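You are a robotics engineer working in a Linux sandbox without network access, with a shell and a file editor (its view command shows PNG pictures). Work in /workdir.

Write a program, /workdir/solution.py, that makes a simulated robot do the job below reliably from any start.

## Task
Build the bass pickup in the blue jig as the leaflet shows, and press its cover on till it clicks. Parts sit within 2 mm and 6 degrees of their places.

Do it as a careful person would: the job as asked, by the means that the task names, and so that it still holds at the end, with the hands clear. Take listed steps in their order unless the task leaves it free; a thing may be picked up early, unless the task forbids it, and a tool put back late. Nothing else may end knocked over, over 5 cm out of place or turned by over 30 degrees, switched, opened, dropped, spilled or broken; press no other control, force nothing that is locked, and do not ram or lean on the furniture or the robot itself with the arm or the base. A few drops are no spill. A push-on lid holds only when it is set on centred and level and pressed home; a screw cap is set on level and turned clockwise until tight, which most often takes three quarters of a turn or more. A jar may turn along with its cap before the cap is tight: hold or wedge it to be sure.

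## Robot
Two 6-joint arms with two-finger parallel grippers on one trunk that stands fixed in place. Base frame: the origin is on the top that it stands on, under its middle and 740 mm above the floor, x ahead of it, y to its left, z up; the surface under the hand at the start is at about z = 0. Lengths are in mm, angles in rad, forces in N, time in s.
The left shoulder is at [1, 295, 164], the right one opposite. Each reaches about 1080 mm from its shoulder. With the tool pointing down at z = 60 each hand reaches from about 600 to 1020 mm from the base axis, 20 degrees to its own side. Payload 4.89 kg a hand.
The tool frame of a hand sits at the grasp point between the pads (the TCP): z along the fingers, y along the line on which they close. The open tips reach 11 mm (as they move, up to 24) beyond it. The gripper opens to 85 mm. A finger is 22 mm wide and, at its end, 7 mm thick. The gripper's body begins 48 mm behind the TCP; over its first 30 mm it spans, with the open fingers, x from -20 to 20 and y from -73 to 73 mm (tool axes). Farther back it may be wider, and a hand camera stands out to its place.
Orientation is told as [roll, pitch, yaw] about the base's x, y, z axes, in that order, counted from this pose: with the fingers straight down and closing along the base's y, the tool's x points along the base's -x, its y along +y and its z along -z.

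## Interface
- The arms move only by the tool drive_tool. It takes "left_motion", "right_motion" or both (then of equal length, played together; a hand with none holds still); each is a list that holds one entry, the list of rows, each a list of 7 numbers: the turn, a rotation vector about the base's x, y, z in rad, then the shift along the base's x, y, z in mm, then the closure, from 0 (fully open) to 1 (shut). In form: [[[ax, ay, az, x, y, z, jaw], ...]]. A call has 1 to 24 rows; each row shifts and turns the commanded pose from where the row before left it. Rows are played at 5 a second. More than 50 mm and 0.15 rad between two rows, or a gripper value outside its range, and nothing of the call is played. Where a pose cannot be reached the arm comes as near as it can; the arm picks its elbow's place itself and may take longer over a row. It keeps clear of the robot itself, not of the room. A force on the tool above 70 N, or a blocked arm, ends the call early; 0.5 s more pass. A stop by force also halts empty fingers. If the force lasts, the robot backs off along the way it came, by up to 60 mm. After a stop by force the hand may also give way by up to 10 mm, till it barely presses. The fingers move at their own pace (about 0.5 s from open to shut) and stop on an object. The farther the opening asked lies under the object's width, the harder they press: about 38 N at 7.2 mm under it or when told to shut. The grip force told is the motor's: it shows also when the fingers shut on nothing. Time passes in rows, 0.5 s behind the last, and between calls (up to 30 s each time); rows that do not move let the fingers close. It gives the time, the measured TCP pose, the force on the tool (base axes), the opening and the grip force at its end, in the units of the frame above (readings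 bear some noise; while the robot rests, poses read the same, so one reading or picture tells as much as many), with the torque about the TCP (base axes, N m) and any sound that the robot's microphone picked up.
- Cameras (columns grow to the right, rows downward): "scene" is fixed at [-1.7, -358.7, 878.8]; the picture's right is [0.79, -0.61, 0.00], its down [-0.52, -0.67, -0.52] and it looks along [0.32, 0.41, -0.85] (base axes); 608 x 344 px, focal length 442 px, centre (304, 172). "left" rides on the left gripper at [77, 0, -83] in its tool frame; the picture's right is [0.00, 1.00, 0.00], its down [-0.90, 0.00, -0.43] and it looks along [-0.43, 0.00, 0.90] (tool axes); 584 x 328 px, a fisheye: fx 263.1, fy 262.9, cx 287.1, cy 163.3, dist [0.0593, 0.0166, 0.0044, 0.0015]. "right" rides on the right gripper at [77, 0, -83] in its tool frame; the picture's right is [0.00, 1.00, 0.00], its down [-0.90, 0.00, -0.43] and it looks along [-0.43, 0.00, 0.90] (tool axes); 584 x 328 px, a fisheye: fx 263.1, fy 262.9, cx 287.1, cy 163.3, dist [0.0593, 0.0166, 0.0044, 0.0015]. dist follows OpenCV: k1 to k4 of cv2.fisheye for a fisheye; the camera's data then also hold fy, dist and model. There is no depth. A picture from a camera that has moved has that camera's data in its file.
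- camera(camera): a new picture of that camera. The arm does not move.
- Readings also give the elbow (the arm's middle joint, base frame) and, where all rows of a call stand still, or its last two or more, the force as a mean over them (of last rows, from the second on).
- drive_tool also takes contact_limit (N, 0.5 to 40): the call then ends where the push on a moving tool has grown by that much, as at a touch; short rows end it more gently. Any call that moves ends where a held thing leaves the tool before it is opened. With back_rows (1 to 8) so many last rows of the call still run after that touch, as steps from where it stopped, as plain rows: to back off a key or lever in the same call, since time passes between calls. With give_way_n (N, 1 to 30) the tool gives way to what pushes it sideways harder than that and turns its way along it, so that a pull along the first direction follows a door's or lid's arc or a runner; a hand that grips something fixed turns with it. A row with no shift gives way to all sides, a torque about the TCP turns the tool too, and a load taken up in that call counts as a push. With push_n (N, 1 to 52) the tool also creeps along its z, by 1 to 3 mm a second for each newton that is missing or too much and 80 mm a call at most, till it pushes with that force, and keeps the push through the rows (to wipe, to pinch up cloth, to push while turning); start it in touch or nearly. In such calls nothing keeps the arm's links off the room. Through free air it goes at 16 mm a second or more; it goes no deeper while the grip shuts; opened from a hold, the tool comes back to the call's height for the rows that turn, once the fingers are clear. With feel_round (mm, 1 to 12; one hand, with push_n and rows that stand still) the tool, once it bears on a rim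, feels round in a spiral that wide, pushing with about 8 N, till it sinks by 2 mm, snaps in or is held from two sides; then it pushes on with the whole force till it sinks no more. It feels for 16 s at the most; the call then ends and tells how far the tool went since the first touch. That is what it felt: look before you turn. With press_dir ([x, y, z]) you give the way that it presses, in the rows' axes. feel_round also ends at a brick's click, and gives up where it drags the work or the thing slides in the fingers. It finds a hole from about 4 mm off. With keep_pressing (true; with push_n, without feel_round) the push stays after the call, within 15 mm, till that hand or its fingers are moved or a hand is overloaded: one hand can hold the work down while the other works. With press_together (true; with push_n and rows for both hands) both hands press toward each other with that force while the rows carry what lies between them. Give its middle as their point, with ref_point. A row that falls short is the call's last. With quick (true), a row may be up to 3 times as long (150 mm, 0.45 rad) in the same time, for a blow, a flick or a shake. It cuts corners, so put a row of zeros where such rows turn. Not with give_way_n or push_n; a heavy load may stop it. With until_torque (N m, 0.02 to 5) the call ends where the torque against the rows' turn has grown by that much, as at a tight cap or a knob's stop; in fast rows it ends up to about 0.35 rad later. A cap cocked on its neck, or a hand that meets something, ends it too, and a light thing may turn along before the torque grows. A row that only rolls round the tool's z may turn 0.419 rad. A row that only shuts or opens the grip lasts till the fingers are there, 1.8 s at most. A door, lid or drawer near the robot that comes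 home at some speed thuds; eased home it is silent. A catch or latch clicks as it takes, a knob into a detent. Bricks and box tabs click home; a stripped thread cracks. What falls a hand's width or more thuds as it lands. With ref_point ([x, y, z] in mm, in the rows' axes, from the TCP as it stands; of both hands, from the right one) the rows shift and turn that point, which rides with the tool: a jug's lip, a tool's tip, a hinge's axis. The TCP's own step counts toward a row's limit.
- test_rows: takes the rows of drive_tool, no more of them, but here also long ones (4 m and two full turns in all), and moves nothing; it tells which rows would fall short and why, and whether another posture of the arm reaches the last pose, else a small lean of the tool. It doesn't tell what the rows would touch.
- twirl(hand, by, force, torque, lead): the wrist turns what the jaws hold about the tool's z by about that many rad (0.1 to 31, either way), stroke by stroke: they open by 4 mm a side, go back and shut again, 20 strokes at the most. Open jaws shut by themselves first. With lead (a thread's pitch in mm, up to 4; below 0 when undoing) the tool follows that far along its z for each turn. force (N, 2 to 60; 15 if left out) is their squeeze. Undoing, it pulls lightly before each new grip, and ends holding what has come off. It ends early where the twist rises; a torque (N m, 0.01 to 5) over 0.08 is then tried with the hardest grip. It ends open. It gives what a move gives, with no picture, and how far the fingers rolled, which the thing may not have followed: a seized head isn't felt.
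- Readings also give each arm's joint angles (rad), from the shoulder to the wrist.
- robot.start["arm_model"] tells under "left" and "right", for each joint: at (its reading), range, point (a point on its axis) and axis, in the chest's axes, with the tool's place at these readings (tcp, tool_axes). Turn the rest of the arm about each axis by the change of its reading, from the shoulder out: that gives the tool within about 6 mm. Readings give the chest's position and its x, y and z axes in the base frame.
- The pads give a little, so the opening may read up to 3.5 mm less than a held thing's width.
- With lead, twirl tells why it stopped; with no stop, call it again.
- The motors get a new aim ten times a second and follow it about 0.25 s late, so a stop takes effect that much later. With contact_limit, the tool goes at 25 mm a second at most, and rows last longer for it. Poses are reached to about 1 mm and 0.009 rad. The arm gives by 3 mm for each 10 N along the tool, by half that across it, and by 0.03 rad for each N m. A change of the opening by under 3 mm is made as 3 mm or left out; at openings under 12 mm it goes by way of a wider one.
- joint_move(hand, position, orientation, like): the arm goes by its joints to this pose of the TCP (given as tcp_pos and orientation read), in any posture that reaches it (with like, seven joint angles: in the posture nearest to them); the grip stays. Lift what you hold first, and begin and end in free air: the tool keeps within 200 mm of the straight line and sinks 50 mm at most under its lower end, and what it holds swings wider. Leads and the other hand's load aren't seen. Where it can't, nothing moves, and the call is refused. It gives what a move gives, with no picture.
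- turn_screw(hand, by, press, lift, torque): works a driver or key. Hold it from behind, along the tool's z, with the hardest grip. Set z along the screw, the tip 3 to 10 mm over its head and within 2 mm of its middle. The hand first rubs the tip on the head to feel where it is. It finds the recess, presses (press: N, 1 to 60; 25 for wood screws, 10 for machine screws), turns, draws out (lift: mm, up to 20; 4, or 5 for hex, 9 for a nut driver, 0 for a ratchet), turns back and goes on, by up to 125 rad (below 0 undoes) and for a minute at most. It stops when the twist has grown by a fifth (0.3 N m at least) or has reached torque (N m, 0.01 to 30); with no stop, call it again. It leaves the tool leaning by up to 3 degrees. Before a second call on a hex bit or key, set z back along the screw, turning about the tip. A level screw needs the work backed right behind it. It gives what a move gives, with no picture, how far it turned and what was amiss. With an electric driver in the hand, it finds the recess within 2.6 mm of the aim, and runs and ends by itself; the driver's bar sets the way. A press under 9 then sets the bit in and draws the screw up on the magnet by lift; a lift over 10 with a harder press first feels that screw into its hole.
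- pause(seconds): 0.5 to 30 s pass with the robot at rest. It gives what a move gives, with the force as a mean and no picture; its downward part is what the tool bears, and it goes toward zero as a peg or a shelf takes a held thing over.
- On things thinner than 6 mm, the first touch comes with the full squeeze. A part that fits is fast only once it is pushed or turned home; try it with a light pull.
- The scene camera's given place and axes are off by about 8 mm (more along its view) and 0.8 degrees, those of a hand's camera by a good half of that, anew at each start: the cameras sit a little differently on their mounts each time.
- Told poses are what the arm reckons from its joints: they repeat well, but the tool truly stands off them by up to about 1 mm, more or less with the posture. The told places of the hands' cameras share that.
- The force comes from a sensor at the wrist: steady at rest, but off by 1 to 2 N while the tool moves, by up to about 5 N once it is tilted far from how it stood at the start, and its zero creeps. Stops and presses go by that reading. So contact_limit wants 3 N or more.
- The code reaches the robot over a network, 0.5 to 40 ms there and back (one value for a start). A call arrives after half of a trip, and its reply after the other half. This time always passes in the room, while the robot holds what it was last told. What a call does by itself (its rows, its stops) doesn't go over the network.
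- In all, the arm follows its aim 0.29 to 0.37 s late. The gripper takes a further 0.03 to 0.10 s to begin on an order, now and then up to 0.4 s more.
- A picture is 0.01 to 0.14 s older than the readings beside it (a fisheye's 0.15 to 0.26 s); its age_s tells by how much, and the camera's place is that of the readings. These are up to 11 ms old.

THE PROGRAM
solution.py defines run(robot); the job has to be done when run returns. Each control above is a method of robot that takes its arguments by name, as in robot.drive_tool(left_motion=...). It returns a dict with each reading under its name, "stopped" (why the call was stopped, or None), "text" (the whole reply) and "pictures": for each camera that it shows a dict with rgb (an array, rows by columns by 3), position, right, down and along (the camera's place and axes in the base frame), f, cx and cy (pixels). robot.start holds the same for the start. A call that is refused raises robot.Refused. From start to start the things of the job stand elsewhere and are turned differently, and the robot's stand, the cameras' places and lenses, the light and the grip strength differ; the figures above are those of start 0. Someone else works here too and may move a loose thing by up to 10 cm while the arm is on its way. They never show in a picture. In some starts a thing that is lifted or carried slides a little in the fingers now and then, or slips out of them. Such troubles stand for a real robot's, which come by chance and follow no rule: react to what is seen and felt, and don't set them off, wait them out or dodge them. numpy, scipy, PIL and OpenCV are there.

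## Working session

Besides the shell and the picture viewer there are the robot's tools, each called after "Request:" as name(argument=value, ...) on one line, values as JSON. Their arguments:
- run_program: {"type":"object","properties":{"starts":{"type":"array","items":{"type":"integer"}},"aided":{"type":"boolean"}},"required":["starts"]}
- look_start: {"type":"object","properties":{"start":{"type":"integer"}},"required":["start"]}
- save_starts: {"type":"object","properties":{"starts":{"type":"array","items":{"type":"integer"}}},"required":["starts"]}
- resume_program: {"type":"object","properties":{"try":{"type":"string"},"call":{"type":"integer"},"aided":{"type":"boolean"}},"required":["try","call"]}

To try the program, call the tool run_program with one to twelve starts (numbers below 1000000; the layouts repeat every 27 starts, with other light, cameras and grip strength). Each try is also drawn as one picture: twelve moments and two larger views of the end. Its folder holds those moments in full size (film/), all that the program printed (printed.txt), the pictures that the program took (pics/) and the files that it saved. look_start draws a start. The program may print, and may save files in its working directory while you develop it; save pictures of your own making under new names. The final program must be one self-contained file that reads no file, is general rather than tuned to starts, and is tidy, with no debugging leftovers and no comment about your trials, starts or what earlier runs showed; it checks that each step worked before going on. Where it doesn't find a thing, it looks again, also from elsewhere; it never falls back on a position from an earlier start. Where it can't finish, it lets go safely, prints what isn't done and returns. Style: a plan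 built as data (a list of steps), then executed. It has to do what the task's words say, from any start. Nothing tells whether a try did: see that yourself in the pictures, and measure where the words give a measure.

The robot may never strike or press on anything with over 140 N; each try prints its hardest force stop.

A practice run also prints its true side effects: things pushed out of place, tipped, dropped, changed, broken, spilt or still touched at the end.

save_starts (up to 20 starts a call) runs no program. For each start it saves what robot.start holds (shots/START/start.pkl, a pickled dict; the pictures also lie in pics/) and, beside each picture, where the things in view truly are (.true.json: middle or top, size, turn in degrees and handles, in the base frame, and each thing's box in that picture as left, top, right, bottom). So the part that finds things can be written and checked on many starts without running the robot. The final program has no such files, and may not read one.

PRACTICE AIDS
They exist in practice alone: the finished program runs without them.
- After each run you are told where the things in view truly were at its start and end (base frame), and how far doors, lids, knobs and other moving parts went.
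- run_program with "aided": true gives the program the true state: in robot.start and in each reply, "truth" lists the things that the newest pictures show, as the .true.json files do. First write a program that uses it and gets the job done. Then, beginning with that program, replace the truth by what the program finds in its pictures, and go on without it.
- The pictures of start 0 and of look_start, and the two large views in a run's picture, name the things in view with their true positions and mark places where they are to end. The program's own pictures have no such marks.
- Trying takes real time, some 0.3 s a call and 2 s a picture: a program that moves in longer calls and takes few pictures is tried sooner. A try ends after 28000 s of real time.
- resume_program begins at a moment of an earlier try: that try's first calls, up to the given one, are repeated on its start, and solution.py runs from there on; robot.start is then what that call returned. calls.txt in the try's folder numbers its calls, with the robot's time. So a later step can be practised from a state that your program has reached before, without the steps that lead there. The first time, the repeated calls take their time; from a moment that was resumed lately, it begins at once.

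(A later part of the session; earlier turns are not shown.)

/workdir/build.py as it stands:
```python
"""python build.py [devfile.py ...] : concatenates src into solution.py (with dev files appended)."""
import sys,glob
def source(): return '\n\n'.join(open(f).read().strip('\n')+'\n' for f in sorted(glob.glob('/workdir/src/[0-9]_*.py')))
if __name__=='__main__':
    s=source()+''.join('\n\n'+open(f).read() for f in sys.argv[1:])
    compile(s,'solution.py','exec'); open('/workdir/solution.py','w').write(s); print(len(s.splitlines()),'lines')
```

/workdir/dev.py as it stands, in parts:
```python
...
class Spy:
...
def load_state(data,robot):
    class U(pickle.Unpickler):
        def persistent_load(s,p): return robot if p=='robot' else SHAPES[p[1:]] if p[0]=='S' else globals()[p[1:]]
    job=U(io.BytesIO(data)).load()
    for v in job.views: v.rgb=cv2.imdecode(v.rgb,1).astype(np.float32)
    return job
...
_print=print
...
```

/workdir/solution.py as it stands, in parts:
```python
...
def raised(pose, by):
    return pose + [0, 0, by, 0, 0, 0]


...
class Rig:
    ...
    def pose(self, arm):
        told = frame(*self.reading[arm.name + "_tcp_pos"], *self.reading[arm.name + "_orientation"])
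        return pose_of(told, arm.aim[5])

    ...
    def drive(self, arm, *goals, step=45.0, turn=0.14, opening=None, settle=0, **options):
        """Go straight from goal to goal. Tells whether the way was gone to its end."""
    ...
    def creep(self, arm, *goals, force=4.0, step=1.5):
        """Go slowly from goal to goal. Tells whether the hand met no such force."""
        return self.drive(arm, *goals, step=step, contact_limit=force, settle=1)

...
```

View /workdir/v/a.png

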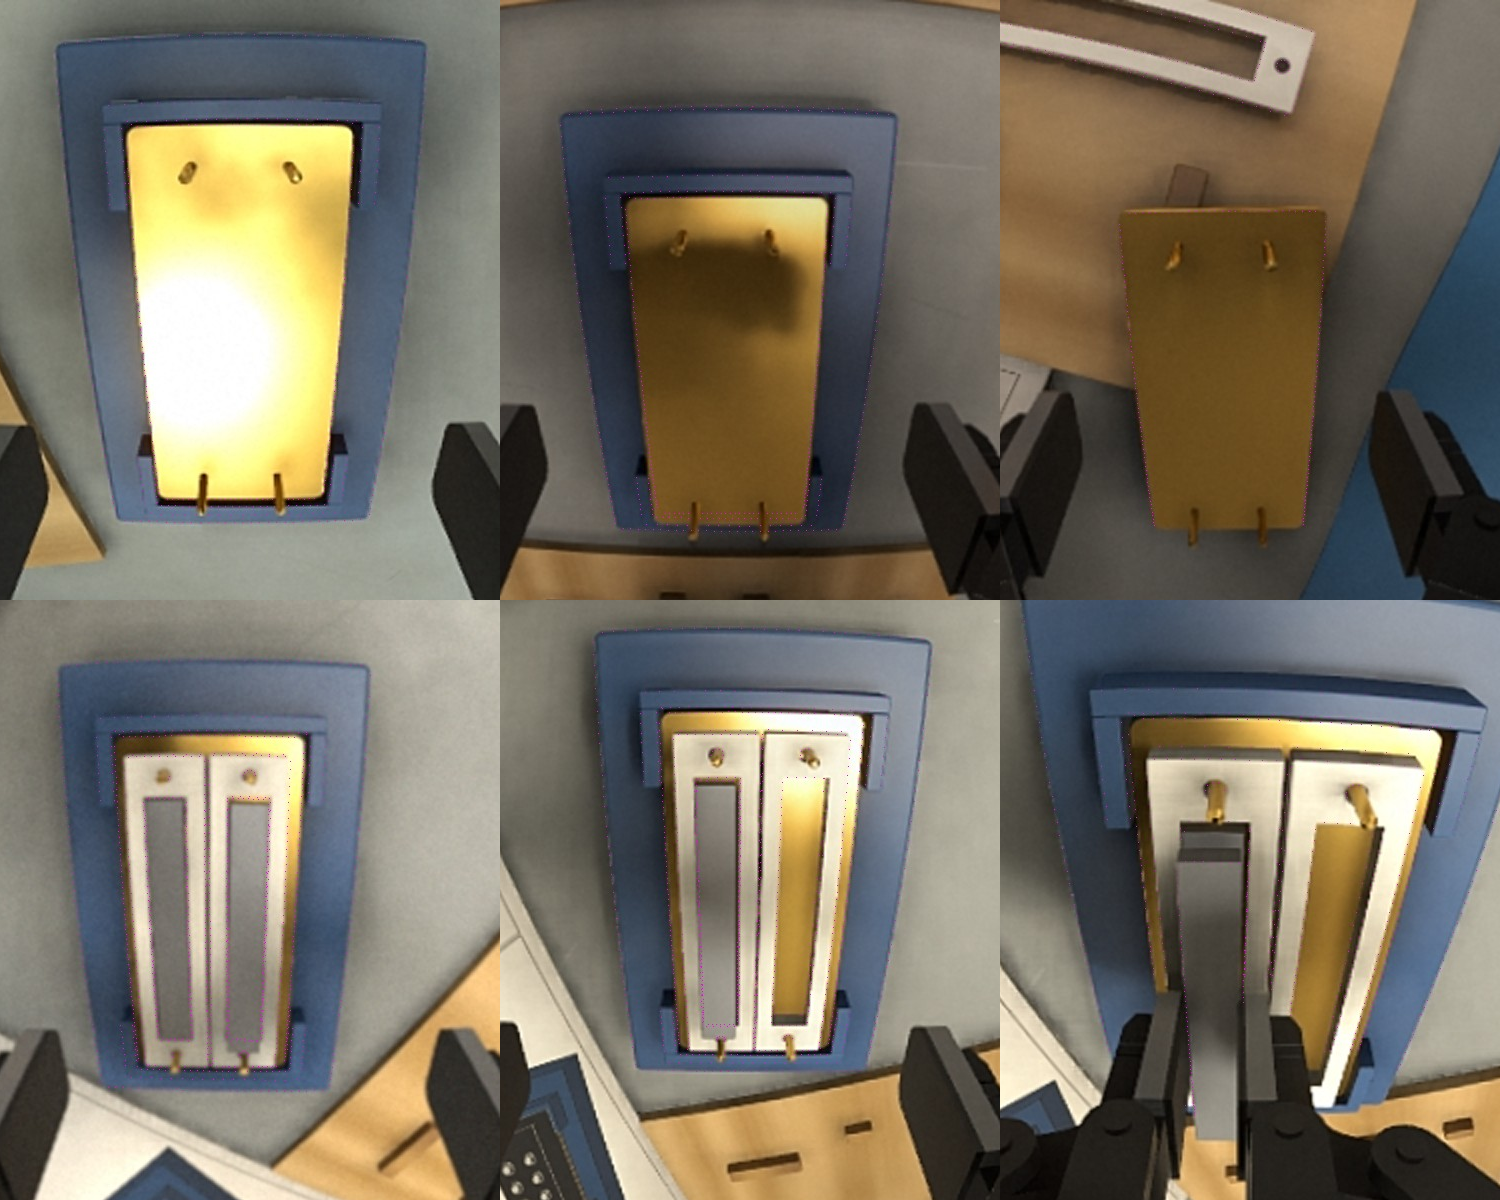

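```bash
cd /workdir && cat > exp1.py <<'E'
def run(robot):
    spy=Spy(robot); NCALL[0]=100
    try: job=load_state(open('/workdir/runs/011_start0/state01.pkl','rb').read(),spy)
    except Exception as e: _print('cannot read',e); return
    job.rig.reading={**job.rig.reading,**{a:b for a,b in robot.start.items() if a!='pictures'}}
    rig,arm=job.rig,job.arm
    goal=np.array([200,135,28,0,0,1.57])
    rig.drive(arm,raised(goal,70),raised(goal,3),opening=0,settle=2)
    res={}
    for mode in ('push','creep','one','fine','push','creep','one','fine'):
        for k in range(6):
            rig.drive(arm,raised(goal,3)); rig.creep(arm,goal); a=rig.pose(arm)
            if mode=='push': rig.drive(arm,arm.aim,push_n=3,settle=2); arm.aim=rig.pose(arm)
            elif mode=='creep': rig.creep(arm,raised(goal,-2.5),step=1)
            elif mode=='one': rig.drive(arm,raised(goal,-2.5))
            else: rig.creep(arm,raised(goal,-2.5),step=.3)
            b=rig.pose(arm); res.setdefault(mode,[]).append(np.r_[a-goal,b-a])
    for m,v in res.items(): v=np.array(v)*([1,1,1,1e3,1e3,1e3]*2); _print(m,'a sd',v[:,:6].std(0),'mean',v[:,:3].mean(0),'| b-a rms',np.sqrt((v[:,6:]**2).mean(0)))
E
cp solution.py sol_dev_keep.py; python build.py dev.py exp1.py
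```

```text
1765 lines
```

Request:
resume_program(try="011_start0", call=100)

```text
start 0: the program ran to its end; ended at 345 s after 145 calls; force stops 0; side effects: none; picture: runs/013_start0/film.png
truly, at the start (base frame, mm): blue pickup jig middle [310.0, 135.0, 17.0], turned -90.0 degrees; brass baseplate middle [410.0, 340.0, 25.0], turned -90.0 degrees; white spacer frame middle [297.0, 340.0, 18.0], turned -90.0 degrees; grey magnet bar middle [215.0, 340.0, 18.0], turned -90.0 degrees; copper-wound coil middle [303.0, -70.0, 15.0], turned -90.0 degrees; white spacer frame middle [341.0, 340.0, 18.0], turned -90.0 degrees; grey magnet bar middle [257.0, 340.0, 18.0], turned -90.0 degrees; copper-wound coil middle [355.0, -70.0, 15.0], turned -90.0 degrees; steel pole piece middle [239.0, 27.0, 10.0], turned 98.0 degrees; steel pole piece middle [267.0, 27.0, 10.0], turned 48.0 degrees; steel pole piece middle [63.0, -203.0, 10.0], turned -16.0 degrees; steel pole piece middle [187.0, -120.0, 18.0], turned -76.0 degrees; steel pole piece middle [258.0, -219.0, 10.0], turned 32.0 degrees; steel pole piece middle [291.0, 19.0, 10.0], turned 91.0 degrees; steel pole piece middle [343.0, 22.0, 10.0], turned -42.0 degrees; steel pole piece middle [164.0, -204.0, 10.0], turned 15.0 degrees
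truly, at the end (base frame, mm): blue pickup jig middle [310.0, 135.0, 17.0], turned -90.0 degrees; brass baseplate middle [310.0, 135.0, 38.0], turned -90.0 degrees; white spacer frame middle [297.0, 340.0, 18.0], turned -90.0 degrees; grey magnet bar middle [215.0, 340.0, 18.0], turned -90.0 degrees; copper-wound coil middle [303.0, -70.0, 15.0], turned -90.0 degrees; white spacer frame middle [341.0, 340.0, 18.0], turned -90.0 degrees; grey magnet bar middle [257.0, 340.0, 18.0], turned -90.0 degrees; copper-wound coil middle [355.0, -70.0, 15.0], turned -90.0 degrees; steel pole piece middle [239.0, 27.0, 10.0], turned 98.0 degrees; steel pole piece middle [267.0, 27.0, 10.0], turned 48.0 degrees; steel pole piece middle [63.0, -203.0, 10.0], turned -16.0 degrees; steel pole piece middle [187.0, -120.0, 18.0], turned -76.0 degrees; steel pole piece middle [258.0, -219.0, 10.0], turned 32.0 degrees; steel pole piece middle [291.0, 19.0, 10.0], turned 91.0 degrees; steel pole piece middle [343.0, 22.0, 10.0], turned -42.0 degrees; steel pole piece middle [164.0, -204.0, 10.0], turned 15.0 degrees
push a sd [0.35 0.42 0.37 2.56 3.68 4.13] mean [ 0.01  0.08 -0.07] | b-a rms [0.29 0.31 2.65 0.   0.   0.  ]
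creep a sd [0.31 0.31 0.23 1.52 2.78 2.28] mean [-0.14  0.09  0.05] | b-a rms [0.4  0.28 2.41 2.58 1.94 3.12]
one a sd [0.1  0.1  0.24 2.66 3.12 3.04] mean [ 0.04 -0.04  0.02] | b-a rms [0.21 0.2  2.47 3.16 3.21 3.07]
fine a sd [0.23 0.2  0.33 2.81 2.4  2.59] mean [-0.06  0.   -0.01] | b-a rms [0.14 0.12 2.76 2.72 1.29 4.06]
```

```bash
cd /workdir && ls && wc -l src/* && cat build.py cfg.py && cat src/1_shapes.py
```

```text
base.py
build.py
cal.pkl
cam0.py
cfg.py
dev.py
dev_collect.py
dump.py
exp1.py
jigfit.pkl
jigfit2.pkl
jigfit3.pkl
m1.py
m2.py
m3.py
meas.py
mont.py
off.py
offrun.py
parts.pkl
pics
poles.pkl
runs
shots
sol_dev_keep.py
solution.py
src
src_old1
start0
summ.py
t1.py
t10.py
t11.py
t12.py
t13.py
t2.py
t3.py
t4.py
t5.py
t6.py
t7.py
t8.py
t9.py
t_trays.py
v
  300 src/1_shapes.py
  347 src/2_vision.py
  252 src/3_motion.py
  217 src/4_finding.py
   56 src/5_grips.py
  178 src/6_scout.py
  244 src/7_job.py
   24 src/8_plan.py
 1618 total
"""python build.py [devfile.py ...] : concatenates src into solution.py (with dev files appended)."""
import sys,glob
def source(): return '\n\n'.join(open(f).read().strip('\n')+'\n' for f in sorted(glob.glob('/workdir/src/[0-9]_*.py')))
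if __name__=='__main__':
    s=source()+''.join('\n\n'+open(f).read() for f in sys.argv[1:])
    compile(s,'solution.py','exec'); open('/workdir/solution.py','w').write(s); print(len(s.splitlines()),'lines')
STOP_AT=99
"""Build the bass pickup in its blue jig, in the order of the leaflet, and click its cover on.

Parts are found by fitting their drawings to the edges in the hand cameras' pictures. PLAN, at the
end of this file, lists the steps; each is carried out and checked before the next one begins.

Lengths are in mm and angles in rad. A frame is a 4 x 4 matrix; a pose is the six numbers x, y, z,
roll, pitch, yaw. A part's frame lies in the middle of its underside, x along it and z up. A hand's
frame lies at the TCP with z up the fingers, y along their closing line and the camera toward -x.
"""
import copy
import itertools
from collections import namedtuple
from dataclasses import dataclass

import cv2
import numpy as np
from numpy.linalg import inv, norm
from scipy import ndimage
from scipy.spatial.transform import Rotation


class Trouble(Exception):
    """Something did not work out; the step that met it may look again and retry."""


# ---------------------------------------------------------------- frames

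def frame(x=0.0, y=0.0, z=0.0, roll=0.0, pitch=0.0, yaw=0.0):
    result = np.eye(4)
    result[:3, :3] = Rotation.from_euler("xyz", [roll, pitch, yaw]).as_matrix()
    result[:3, 3] = x, y, z
    return result


def wrap(angle, period=2 * np.pi):
    return (angle + period / 2) % period - period / 2


def pose_of(matrix, near_yaw=0.0):
    roll, pitch, yaw = Rotation.from_matrix(matrix[:3, :3]).as_euler("xyz")
    return np.r_[matrix[:3, 3], roll, pitch, near_yaw + wrap(yaw - near_yaw)]


def yaw_of(matrix):
    return np.arctan2(matrix[1, 0], matrix[0, 0])


def tilt_of(matrix):
    return np.arccos(np.clip(matrix[2, 2], -1, 1))


def levelled(matrix, z=0.0):
    return frame(*matrix[:2, 3], z, yaw=yaw_of(matrix))


def apply(matrix, points):
    """Points (n, 3) carried by one frame or by a stack of frames."""
    return np.asarray(points, float) @ np.swapaxes(matrix[..., :3, :3], -1, -2) + matrix[..., None, :3, 3]


def spot(matrix, point):
    return apply(matrix, [point])[0]


def nudge(step):
    """The frame (or stack of frames) of a shift and a rotation vector."""
    step = np.asarray(step, float)
    result = np.zeros(step.shape[:-1] + (4, 4))
    result[..., :3, :3] = Rotation.from_rotvec(step[..., 3:]).as_matrix()
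    result[..., :3, 3] = step[..., :3]
    result[..., 3, 3] = 1
    return result


def step_between(first, second):
    """The shift and rotation vector that lead from one frame to another, in the first one's axes."""
    change = inv(first) @ second
    return np.r_[change[:3, 3], Rotation.from_matrix(change[:3, :3]).as_rotvec()]


def unit(vectors):
    return vectors / (norm(vectors, axis=-1, keepdims=True) + 1e-12)


def raised(pose, by):
    return pose + [0, 0, by, 0, 0, 0]


# ---------------------------------------------------------------- drawings of the things

TRAY_TOP, RACK_TOP, BLOCK_TOP = 8.0, 12.5, 15.0
PLATE_SEAT, PLATE_THICK, SPACER_THICK, COIL_THICK, COVER_HIGH = 28.4, 2.0, 6.0, 12.4, 22.0
PIN_X, PIN_TOP, ROW_Y, POLE_PITCH = 51.0, 20.5, 12.5, 18.0
POLE_RADIUS, POLE_LONG, POLE_BEVEL = 4.75, 19.0, 0.7
POLE_XS = POLE_PITCH * np.arange(-2, 3)
SIDES = (-1, 1)
RACK_HOLES = np.array([(x, -205 + 32 * k) for x in (-105, -65) for k in range(-2, 3)], float)


def box(x, y, z):
    """A box from its three spans, each a pair of ends or half a width."""
    return np.array([(-span, span) if np.isscalar(span) else sorted(span) for span in (x, y, z)], float).T


def line(start, end, spacing=2.5, trim=1.5):
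    """Samples of a straight edge: rows of a point and the edge's direction."""
    start, end = np.array(start, float), np.array(end, float)
    length = norm(end - start)
    along = (end - start) / length
    steps = np.linspace(trim, length - trim, max(2, round(length / spacing)))
    return np.hstack([start + steps[:, None] * along, np.tile(along, (len(steps), 1))])


def rim(solid, z, spacing=2.5, trim=1.5):
    (x0, y0, _), (x1, y1, _) = solid
    corners = [(x0, y0, z), (x1, y0, z), (x1, y1, z), (x0, y1, z)]
    return np.vstack([line(corners[k - 1], corners[k], spacing, trim) for k in range(4)])


def ring(x, y, z, radius, count, arc=(0, 2 * np.pi)):
    turn = arc[0] + (np.arange(count) + 0.5) * (arc[1] - arc[0]) / count
    return np.c_[x + radius * np.cos(turn), y + radius * np.sin(turn), np.full(count, z),
                 -np.sin(turn), np.cos(turn), np.zeros(count)]


@dataclass(eq=False)
class Shape:
    name: str
    boxes: list             # what it fills, to tell what it hides and what would touch it
    edges: list = ()        # samples of the edges that show in a picture
    face: list = ()         # lines on its top that show its own colour
    round: bool = False     # a cylinder about z, whose edges are drawn as seen from +x and above

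    def __post_init__(self):
        self.boxes = np.array(self.boxes)
        self.edges = np.vstack(self.edges) if len(self.edges) else np.zeros((0, 6))
        self.face = np.vstack(self.face)[:, :3] if len(self.face) else np.zeros((0, 3))
        self.low, self.high = self.boxes[:, 0].min(0), self.boxes[:, 1].max(0)


def draw_jig():
    base, pad, top = box(85.1, 50.1, (0, 20)), box(49.9, 18.7, (20, 26.7)), 32.5
    boxes, edges = [base, pad], [rim(base, 20, 3.5, 3), rim(base, 0, 5, 3), rim(pad, pad[1, 2], 4)]
    for end in SIDES:
        boxes.append(box((63.3 * end, 67.7 * end), 34.6, (20, top)))
        edges += [line((63.3 * end, -30.1, z), (63.3 * end, 30.1, z)) for z in (20.5, top)]
        edges.append(line((67.7 * end, -34.6, top), (67.7 * end, 34.6, top), 4))
        for side in SIDES:
            boxes.append(box((40.6 * end, 63.3 * end), (30.1 * side, 34.6 * side), (20, top)))
            edges += [line((40.6 * end, y * side, z), (63.3 * end, y * side, z), 3)
                      for y in (30.1, 34.6) for z in (20.2, top)]
    return Shape("jig", boxes, edges, [rim(box(77, 43, 0), 20, 12)])


def draw_plate():
    sheet = box(62, 29, (0, PLATE_THICK))
    pins = [box(PIN_X * end + np.array([-1.3, 1.3]), ROW_Y * side + np.array([-1.3, 1.3]), (0, PIN_TOP))
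            for end in SIDES for side in SIDES]
    return Shape("baseplate", [sheet] + pins, [rim(sheet, PLATE_THICK, 2, 3)],
                 [rim(box(42, y, 0), PLATE_THICK, 8) for y in (8, 22)])


def draw_spacer():
    top = SPACER_THICK
    whole, slot = box(57, 12, (0, top)), box(44.6, 6.5, (0, top))
    boxes = [box(57, (6.5 * side, 12 * side), (0, top)) for side in SIDES]
    boxes += [box((44.6 * end, 57 * end), 12, (0, top)) for end in SIDES]
    edges = [rim(whole, top), rim(whole, 0, 4), rim(slot, top), rim(slot, 0, 4)]
    edges += [ring(PIN_X * end, 0, top, 1.7, 10) for end in SIDES]
    return Shape("spacer", boxes, edges, [rim(box(47, 9.2, 0), top, 5)])


def draw_magnet():
    bar = box(44, 6, (0, SPACER_THICK))
    return Shape("magnet", [bar], [rim(bar, SPACER_THICK, 1.7)], [rim(box(40, 2, 0), SPACER_THICK, 5)])


def draw_coil():
    top = COIL_THICK
    whole = box(57, 12, (0, top))
    edges = [rim(whole, top)] + [ring(x, 0, top, 4.8, 16) for x in POLE_XS]
    edges += [ring(PIN_X * end, 0, top, 1.55, 8) for end in SIDES]
    return Shape("coil", [whole], edges, [rim(box(46, 8.5, 0), top, 5)])


def draw_cover():
    whole = box(61.2, 28.3, (0, COVER_HIGH))
    edges = [rim(whole, COVER_HIGH), rim(whole, 0, 4)]
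    edges += [ring(x, ROW_Y * side, COVER_HIGH, 5.45, 12) for x in POLE_XS for side in SIDES]
    return Shape("cover", [whole], edges, [rim(box(50, y, 0), COVER_HIGH, 8) for y in (2, 23)])


def draw_pole():
    """Unlike the other parts, a pole piece has its frame in its very middle."""
    half, radius, bevel = POLE_LONG / 2, POLE_RADIUS, POLE_BEVEL
    edges = [ring(0, 0, half - bevel / 2, radius - bevel / 2, 20),
             ring(0, 0, bevel / 2 - half, radius - bevel / 2, 8, (-1.3, 1.3))]
    edges += [line((0, radius * side, -half), (0, radius * side, half), 2.2, 2) for side in SIDES]
    return Shape("pole piece", [box(radius, radius, half)], edges, [ring(0, 0, half, 2, 6)], round=True)


def draw_trays():
    """Both trays, in the bench's frame: midway between them, x away from the robot."""
    trays = [box(135, (120 * side, 290 * side), (-1, TRAY_TOP)) for side in SIDES]
    rack = box((-122, -48), (-284, -126), (0, RACK_TOP))
    edges = [rim(tray, z, 6, 4) for tray in trays for z in (0, TRAY_TOP)]
    edges += [rim(rack, z, 6, 4) for z in (TRAY_TOP, RACK_TOP)]
    edges += [ring(x, y, RACK_TOP, 5.0, 12) for x, y in RACK_HOLES]
    return Shape("trays", trays + [rack], edges)


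JIG, PLATE, SPACER, MAGNET = draw_jig(), draw_plate(), draw_spacer(), draw_magnet()
COIL, COVER, POLE, TRAYS = draw_coil(), draw_cover(), draw_pole(), draw_trays()

# What stands round the trays, in the bench's frame: the wall, its shelf, the cabinet, the leaflet.
FURNITURE = Shape("furniture", [box((385, 500), 1200, (0, 1200)), box((140, 500), 1200, (545, 640)),
                                box((-600, 115), (-1200, -690), (0, 290))])
LEAFLET = Shape("leaflet", [box((0, 200), 214, (0, 320))])
LEAFLET_FRAME = frame(x=132, pitch=0.5)
BENCH_TOP = Shape("bench", [box(2000, 2000, (-50, 0))])
TRUNK = Shape("trunk", [box((-100, 70), 50, (0, 135))])
ARM_FOOT = Shape("arm's foot", [box(x, y, (0, 90)) for x, y in ((76, 30), (58, 58), (30, 76))])


@dataclass(eq=False)
class Thing:
    shape: Shape
    frame: np.ndarray

    @property
    def position(self):
        return self.frame[:3, 3]


def width_of(shape):
    return shape.high[1] - shape.low[1]


def tip_reach(opening):
    """How far the finger tips stand beyond the TCP."""
    return np.interp(opening, [17, 25, 34, 51, 68, 85], [24.4, 24.2, 23.4, 20.9, 16.8, 11.0])


def finger_boxes(opening):
    half, tip = opening / 2, -tip_reach(opening)
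    sections = [(11, (half, half + 7.2), (tip, tip + 38)),
                (8, (half + 7, half + 11), (tip + 10, tip + 38)),
                (8, (half + 7, half + 16), (tip + 24, tip + 38)),
                (20, (max(half - 10, 6), half + 24), (tip + 38, tip + 52)),
                (20, (0, half + 36), (tip + 52, 60))]
    return [box(x, np.array(y) * side, z) for x, y, z in sections for side in SIDES]


def hand_skin(opening):
    """Points on a hand, its camera and its wrist."""
    fingers = finger_boxes(opening)
    body = [box(20, 64 + opening / 9, (48, 90)), box(40, 42, (78, 150)), box((-104, -40), 24, (70, 120))]
    return np.vstack([skin(fingers[:2], 4), skin(fingers[2:6], 7), skin(fingers[6:] + body, 14),
                      skin([box(42, 42, (150, 280))], 30)])


def skin(boxes, spacing):
    """Points spread over the faces of boxes."""
    points = []
    for low, high in boxes:
        ticks = [np.linspace(a, b, int(np.ceil((b - a) / spacing)) + 1) for a, b in zip(low, high)]
        grid = np.stack(np.meshgrid(*ticks), -1).reshape(-1, 3)
        points.append(grid[((grid == low) | (grid == high)).any(1)])
    return np.vstack(points)


def gaps(points, things, limit=30.0):
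    """For each point the distance to the nearest thing, below zero inside one, `limit` at most."""
    result = np.full(len(points), limit)
    for thing in things:
        local = apply(inv(thing.frame), points)
        near = np.flatnonzero(((local > thing.shape.low - limit) & (local < thing.shape.high + limit)).all(1))
        if len(near):
            low, high = thing.shape.boxes[:, 0], thing.shape.boxes[:, 1]
            out = np.maximum(low - local[near, None], local[near, None] - high)
            distance = norm(np.maximum(out, 0), axis=2) + np.minimum(out.max(2), 0)
            result[near] = np.minimum(result[near], distance.min(1))
    return result


def hidden(points, eye, things):
    """Which points lie behind one of the things, seen from the eye."""
    result = np.zeros(len(points), bool)
    for thing in things:
        back = inv(thing.frame)
        start = apply(back, points)[:, None]
        way = spot(back, eye) - start
        way[abs(way) < 1e-9] = 1e-9
        first = (thing.shape.boxes[:, 0] + 0.2 - start) / way
        second = (thing.shape.boxes[:, 1] - 0.2 - start) / way
        enter, leave = np.minimum(first, second).max(2), np.maximum(first, second).min(2)
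        result |= ((enter < leave) & (leave > 0) & (enter < 1)).any(1)
    return result
```

```bash
cd /workdir && cat src/2_vision.py
```

```text
# ---------------------------------------------------------------- pictures

def camera_frame(picture):
    result = np.eye(4)
    axes = np.array([picture["right"], picture["down"], picture["along"]], float).T
    result[:3, :3] = Rotation.from_matrix(axes).as_matrix()
    result[:3, 3] = picture["position"]
    return result


class View:
    """A picture with its lens, its place and the hand that shows in it."""

    def __init__(self, picture, arm=None, opening=85.0):
        self.rgb = np.asarray(picture["rgb"], np.float32)
        self.focal = np.array([picture["f"], picture.get("fy", picture["f"])])
        self.centre = np.array([picture["cx"], picture["cy"]])
        self.bend = np.array(picture["dist"]) if picture.get("model") == "fisheye" else None
        self.told, self.arm, self.fingers = camera_frame(picture), arm, []
        self.slack = np.eye(4)
        self.edge_maps = {}
        if arm is not None:
            self.hand = self.told @ inv(arm.camera)
            grown = np.array(finger_boxes(opening)) + np.array([-1.0, 1.0])[:, None] * [1.2, 0.3, 1.2]
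            self.fingers = [Thing(Shape("fingers", grown), self.hand)]

    @property
    def frame(self):
        return self.told if self.arm is None else self.told @ self.arm.mount @ self.slack

    @property
    def eye(self):
        return self.frame[:3, 3]

    def middle(self):
        """The point of the bench in the middle of the part of the picture that no finger hides."""
        way = self.frame[:3, :3] @ [0, -0.15, 1]
        return self.eye - way * self.eye[2] / min(way[2], -0.5)

    def project(self, points):
        place = self.frame
        local = (points - place[:3, 3]) @ place[:3, :3]
        aside = np.hypot(local[..., 0], local[..., 1]) + 1e-9
        angle = np.arctan2(aside, local[..., 2])
        if self.bend is None:
            radius = np.tan(np.minimum(angle, 1.4))
        else:
            radius = angle * (1 + angle ** 2 * np.polyval(self.bend[::-1], angle ** 2))
        return local[..., :2] * (radius / aside)[..., None] * self.focal + self.centre

    def inside(self, pixels, border=4):
        size = np.array(self.rgb.shape[1::-1])
        within = ((pixels > border) & (pixels < size - 1 - border)).all(-1)
        return within if self.bend is None else within & (norm(pixels - self.centre, axis=-1) < 300)

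    def shows(self, points, things=()):
        return self.inside(self.project(points)) & ~hidden(points, self.eye, [*things, *self.fingers])

    def sample(self, pixels, image=None, how=cv2.INTER_LINEAR):
        """The picture's values at a table of pixels."""
        return cv2.remap(self.rgb if image is None else image, pixels.astype(np.float32), None, how,
                         borderMode=cv2.BORDER_REPLICATE)

    def edge_map(self, blur):
        if blur not in self.edge_maps:
            self.edge_maps[blur] = cv2.GaussianBlur(self.edge_map(0), (0, 0), blur) if blur else edge_map(self.rgb)
        return self.edge_maps[blur]

    def redness(self):
        red, green, blue = np.moveaxis(np.log(cv2.GaussianBlur(self.rgb, (0, 0), 1) + 8), 2, 0)
        return (red - green > 0.45) & (green - blue < 0.4 * (red - green))

    def without(self, trays, things):
        """The same picture, blind to the edges that the trays, other things and the cloth explain."""
        blind = cv2.morphologyEx(self.redness().astype(np.uint8), cv2.MORPH_OPEN, np.ones((5, 5)))
        for thing in [*things, *self.fingers]:
            for solid in thing.shape.boxes:
                pixels = self.project(apply(thing.frame, skin([solid], 15)))
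                cv2.fillConvexPoly(blind, cv2.convexHull(pixels.round().astype(np.int32)), 1)
        _, pixels, normals = trace(self, trays.frame, visible_edges(trays, self, ())[0])
        known = np.zeros(blind.shape + (2,), np.float32)
        for pixel, normal in zip(pixels, normals):
            ends = [tuple(int(16 * v) for v in pixel + 4 * side * normal[::-1] * [-1, 1]) for side in SIDES]
            cv2.line(known, *ends, (normal[0] ** 2 - normal[1] ** 2, 2 * normal[0] * normal[1]), 3, shift=4)
        edges = self.edge_map(0) * (1 - cv2.dilate(blind, np.ones((4, 4))))[..., None]
        result = copy.copy(self)
        result.edge_maps = {0: edges * ((unit(edges) * known).sum(2, keepdims=True) < 0.7)}
        return result


def edge_map(rgb):
    """For each pixel an edge's doubled direction, of length 1 for a clear edge and 0 for none."""
    image = cv2.GaussianBlur(np.log(rgb + 25), (0, 0), 0.8)
    across, down = (cv2.Sobel(image, -1, dx, 1 - dx, scale=1 / 8) for dx in (1, 0))
    doubled = np.dstack([(across ** 2 - down ** 2).sum(2), 2 * (across * down).sum(2)])
    return doubled / (norm(doubled, axis=2, keepdims=True) + 0.035 ** 2)


def facing(shape, frames, eye):
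    """The frames of a round shape turned about its axis, and end for end, to face the eye."""
    if not shape.round:
        return frames
    toward = eye - frames[..., :3, 3]
    axis = frames[..., :3, 2] * np.sign((frames[..., :3, 2] * toward).sum(-1, keepdims=True))
    side = unit(np.cross(axis, toward))
    result = frames.copy()
    result[..., :3, :3] = np.stack([np.cross(side, axis), side, axis], -1)
    return result


def trace(view, frames, edges):
    """Edge samples as points in space, as pixels and as unit normals in the picture."""
    points = apply(frames, edges[:, :3])
    pixels = view.project(points)
    along = unit(view.project(apply(frames, edges[:, :3] + 0.1 * edges[:, 3:])) - pixels)
    return points, pixels, along[..., ::-1] * [-1, 1]


def visible_edges(thing, view, others):
    place = facing(thing.shape, thing.frame, view.eye)
    screens = [other for other in others if other is not thing] + ([] if thing.shape.round else [thing])
    return thing.shape.edges[view.shows(apply(place, thing.shape.edges[:, :3]), screens)], place


def find_edges(view, pixels, normals, reach):
    """How far along each normal the picture's edge lies, and how clear it is (0 to 1)."""
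    offsets = np.arange(-reach - 1, reach + 1.01, 0.25)
    along = normals[:, ::-1] * [-1, 1]
    profile = np.mean([view.sample((pixels + side * along)[:, None] + normals[:, None] * offsets[:, None],
                                   how=cv2.INTER_CUBIC) for side in (-1.2, 0, 1.2)], 0)
    slope, offsets = norm(profile[:, 6:] - profile[:, :-6], axis=2) / 1.5, offsets[3:-3]
    peaks = (slope[:, 1:-1] >= slope[:, :-2]) & (slope[:, 1:-1] > slope[:, 2:])
    merit = peaks * slope[:, 1:-1] * np.exp(-0.5 * (offsets[1:-1] / reach) ** 2)
    best, rows = merit.argmax(1) + 1, np.arange(len(pixels))
    before, top, after = (slope[rows, best + k] for k in (-1, 0, 1))
    fine = np.clip(0.5 * (before - after) / np.minimum(before - 2 * top + after, -1e-6), -1, 1)
    level = top / (norm(profile[rows, best + 3], axis=1) + 60)
    return offsets[best] + 0.25 * fine, np.clip((level - 0.015) / 0.035, 0, 1) * (merit.max(1) > 0)


def crowded(pixels, normals, all_pixels, all_normals):
    """Which samples have a parallel edge so near that the two blur into one."""
    apart = all_pixels[None] - pixels[:, None]
    across = abs((apart * normals[:, None]).sum(2))
    parallel = abs(normals @ all_normals.T) > 0.96
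    return (parallel & (across > 0.5) & (across < 2.4) & (norm(apart, axis=2) < 7)).any(1)


def measure(group, view, others, reach):
    """Compare the drawings of things with a picture: points, their misses in pixels, weights and
    the change of each miss with a shift of its point."""
    traced = []
    for thing in group:
        edges, place = visible_edges(thing, view, [*group, *others])
        traced.append(trace(view, place, edges))
    points, pixels, normals = (np.vstack(column) for column in zip(*traced))
    if not len(points):
        return points, np.zeros(0), np.zeros(0), points
    miss, weight = find_edges(view, pixels, normals, reach)
    weight = weight * np.where(crowded(pixels, normals, pixels, normals), 0.3, 1)
    slopes = np.stack([((view.project(points + 0.01 * axis) - pixels) * normals).sum(1) / 0.01
                       for axis in np.eye(3)], 1)
    return points, miss, weight, slopes


def levers(place, points, slopes):
    """How the misses change as the points are nudged in the axes of a frame."""
    return np.hstack([slopes @ place[:3, :3], np.cross(points - place[:3, 3], slopes) @ place[:3, :3]])


def trust(miss, weight, reach):
    return weight / (1 + (miss / max(0.4, reach / 4)) ** 2)


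def fit(group, views, spread, others=(), reaches=(2.5, 2, 1.5, 1.25, 1.25), expected=None):
    """Move things, as one piece, onto the edges in the pictures. `spread` tells how far the first
    may lie from where it is expected, along and about its own axes."""
    lead = group[0]
    expected = lead.frame if expected is None else expected
    stiffness = 1 / np.array(spread, float) ** 2
    for reach in reaches:
        matrix, vector = np.diag(stiffness), stiffness * step_between(lead.frame, expected)
        for view in views:
            points, miss, weight, slopes = measure(group, view, others, reach)
            rows = levers(lead.frame, points, slopes)
            weighted = rows.T * trust(miss, weight, reach)
            matrix, vector = matrix + weighted @ rows, vector + weighted @ miss
        shift(group, lead.frame @ nudge(np.linalg.solve(matrix, vector)))


def shift(group, new_frame):
    """Put the first thing of a group at a new frame and take the others along."""
    change = new_frame @ inv(group[0].frame)
    for thing in group:
        thing.frame = change @ thing.frame


def agreement(group, views, others=(), within=1.0):
    """The share of the visible edges of things that the pictures bear out to within some pixels, on
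    their poorer way: lengthwise or crosswise."""
    found, count = np.zeros(2), np.zeros(2)
    for thing, view in itertools.product(group, views):
        edges, place = visible_edges(thing, view, others)
        if len(edges):
            _, pixels, normals = trace(view, place, edges)
            miss, weight = find_edges(view, pixels, normals, within + 0.5)
            parallel = edge_support(view, pixels[None], normals[None], 0)[0] > 0.1
            found += ((abs(miss) < within) * np.minimum(2 * weight, 1) * parallel) @ edges[:, 3:5] ** 2
            count += (edges[:, 3:5] ** 2).sum(0)
    return (found / np.maximum(count, 0.25 * (group[0].shape.edges[:, 3:5] ** 2).sum(0))).min()


def edge_support(view, pixels, normals, blur):
    doubled = view.sample(pixels, view.edge_map(blur))
    return (doubled[..., 0] * (normals[..., 0] ** 2 - normals[..., 1] ** 2)
            + doubled[..., 1] * 2 * normals[..., 0] * normals[..., 1])


def support(thing, frames, views, others, blur, most=120):
    """For each of many frames near a thing's own, how well its edges would lie on the pictures'."""
    total = np.zeros(len(frames))
    for view in views:
        edges, _ = visible_edges(thing, view, others)
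        if len(edges):
            picked = edges[np.linspace(0, len(edges) - 1, min(most, len(edges))).astype(int)]
            _, pixels, normals = trace(view, facing(thing.shape, frames, view.eye), picked)
            total += edge_support(view, pixels, normals, blur).mean(1) * len(edges)
    return total


def home_in(thing, views, spread, others=(), rounds=4, tries=700):
    """Search round a thing's frame, ever more narrowly, for the one that the pictures support best."""
    random = np.random.default_rng(0)
    spread = np.array(spread, float)
    middle, scatter = np.zeros(6), np.diag(spread ** 2)
    for blur in np.geomspace(2.0, 0.7, rounds).round(1):
        steps = random.multivariate_normal(middle, scatter, tries)
        steps[0] = middle
        merit = support(thing, thing.frame @ nudge(steps), views, others, blur)
        best = steps[np.argsort(-merit)[:tries // 35]]
        middle = best[0]
        scatter = (best - middle).T @ (best - middle) / len(best) + np.diag((0.04 * spread) ** 2)
    thing.frame = thing.frame @ nudge(middle)


def calibrate(arm, views, targets, others, reaches):
    """Find how the camera truly sits on its mount, from views of things that stand on the bench."""
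    stiffness = 1 / np.r_[[8, 8, 8, 0.02, 0.02, 0.02], np.tile([20, 20, 0.01, 1e-5, 1e-5, 0.1], len(targets)),
                          np.tile([0.3, 0.3, 0.3, 0.0012, 0.0012, 0.0012], len(views))] ** 2
    for reach in reaches:
        state = np.concatenate([step_between(np.eye(4), arm.mount), np.zeros(6 * len(targets))]
                               + [step_between(np.eye(4), view.slack) for view in views])
        matrix, vector = np.diag(stiffness), -stiffness * state
        for (k, view), (j, target) in itertools.product(enumerate(views), enumerate(targets)):
            points, miss, weight, slopes = measure([target], view, [*targets, *others], reach)
            rows = np.zeros((len(points), len(state) // 6, 6))
            rows[:, 0] = -levers(view.frame, points, slopes)
            rows[:, 1 + j] = levers(target.frame, points, slopes)
            rows[:, 1 + len(targets) + k] = rows[:, 0] * (reach <= 4)
            rows = rows.reshape(len(points), len(state))
            weighted = rows.T * trust(miss, weight, reach)
            matrix, vector = matrix + weighted @ rows, vector + weighted @ miss
        steps = iter(nudge(np.linalg.solve(matrix, vector).reshape(-1, 6)))
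        arm.mount = arm.mount @ next(steps)
        for target in targets:
            target.frame = target.frame @ next(steps)
        for view in views:
            view.slack = view.slack @ next(steps)


class Chart:
    """A level grid, onto which pictures are laid to search them at a true scale."""

    def __init__(self, middle, half, cell):
        self.xs, self.ys = (np.arange(-h, h + cell / 2, cell) + m for m, h in zip(middle, half))
        self.cell = cell

    def points(self, z):
        x, y = np.meshgrid(self.xs, self.ys, indexing="ij")
        return np.dstack([x, y, np.full(x.shape, float(z))])

    def lay(self, view, z, things=()):
        """The picture as it would look from straight above, and where it tells anything."""
        points = self.points(z)
        coarse = points[::4, ::4]
        clear = view.shows(coarse.reshape(-1, 3), things).reshape(coarse.shape[:2])
        clear = np.kron(ndimage.binary_erosion(clear, border_value=1), np.ones((4, 4), bool))
        return view.sample(view.project(points), how=cv2.INTER_CUBIC).clip(0, 255), clear[:len(self.xs), :len(self.ys)]

    def stamp(self, points, values, size):
        """A square kernel with values put at level offsets from its middle."""
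        half = int(size / self.cell) + 2
        kernel = np.zeros((2 * half + 1, 2 * half + 1), np.float32)
        cells = np.round(points[:, :2] / self.cell).astype(int) + half
        np.add.at(kernel, tuple(cells.T), values)
        return kernel

    def peaks(self, merit, least, apart, most):
        """The cells of the highest separate peaks."""
        tops = (merit == ndimage.maximum_filter(merit, 2 * int(apart / self.cell) + 1)) & (merit > least)
        return sorted(zip(*np.nonzero(tops)), key=lambda cell: -merit[cell])[:most]


def slide(image, kernel):
    return cv2.filter2D(image, -1, kernel, borderType=cv2.BORDER_CONSTANT)


def match_outline(shape, view, chart, foot):
    """The likeliest level frames of a shape in one picture, by its top edges. Those that run
    crosswise count as much as those that run lengthwise, however few they are."""
    top = np.bincount(np.round(shape.edges[:, 2]).astype(int)).argmax()
    edges = shape.edges[abs(shape.edges[:, 2] - top) < 1]
    weights = (edges[:, 3:5] ** 2 / (edges[:, 3:5] ** 2).sum(0)).mean(1)
    image, clear = chart.lay(view, foot + top)
    doubled = cv2.GaussianBlur(edge_map(image), (0, 0), 1.0) * clear[..., None]
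    size, yaws, merits = norm(edges[:, :2], axis=1).max(), np.arange(0, np.pi, 0.06), []
    for yaw in yaws:
        points = apply(frame(yaw=yaw), edges[:, :3])
        turn = 2 * (np.arctan2(edges[:, 4], edges[:, 3]) + yaw)
        merits.append(slide(doubled[..., 0], chart.stamp(points, np.cos(turn) * weights, size))
                      - slide(doubled[..., 1], chart.stamp(points, np.sin(turn) * weights, size)))
    merit, best = np.max(merits, 0), np.argmax(merits, 0)
    return [(merit[i, j], frame(chart.xs[i], chart.ys[j], foot, yaw=yaws[best[i, j]]))
            for i, j in chart.peaks(merit, 0.2, 10, 8)]


def find_trays(views):
    """The bench's frame, roughly, from where the pictures show two wooden trays; else None."""
    chart = Chart((380, 0), (330, 750), 5)
    wood, seen = 0, 0
    for view in views:
        image, clear = chart.lay(view, TRAY_TOP)
        red, green, blue = np.moveaxis(np.log(image + 5), 2, 0)
        warm = red - blue - np.percentile((red - blue)[clear], 35) if clear.any() else red * 0
        wood = wood + clear * ((warm > 0.35) & (green - blue > 0.45 * (red - blue)))
        seen = seen + clear
    vote = (np.minimum(1.5 * wood / np.maximum(seen, 1), 1) - 0.3 * (seen > 0)).astype(np.float32)
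    grid = Chart((0, 0), (160, 315), 5).points(TRAY_TOP - 1).reshape(-1, 3)
    gap = gaps(grid, [Thing(TRAYS, np.eye(4))])
    values = np.where(gap < 0, 1.0, np.where(gap < 25, -1.0, 0.0)) / (gap < 0).sum()
    merit = slide(vote, chart.stamp(grid, values, 320))
    merit[chart.xs < 220] = 0
    for i, j in chart.peaks(merit, 0.25, 100, 1):
        return frame(chart.xs[i], chart.ys[j])
    return None
```

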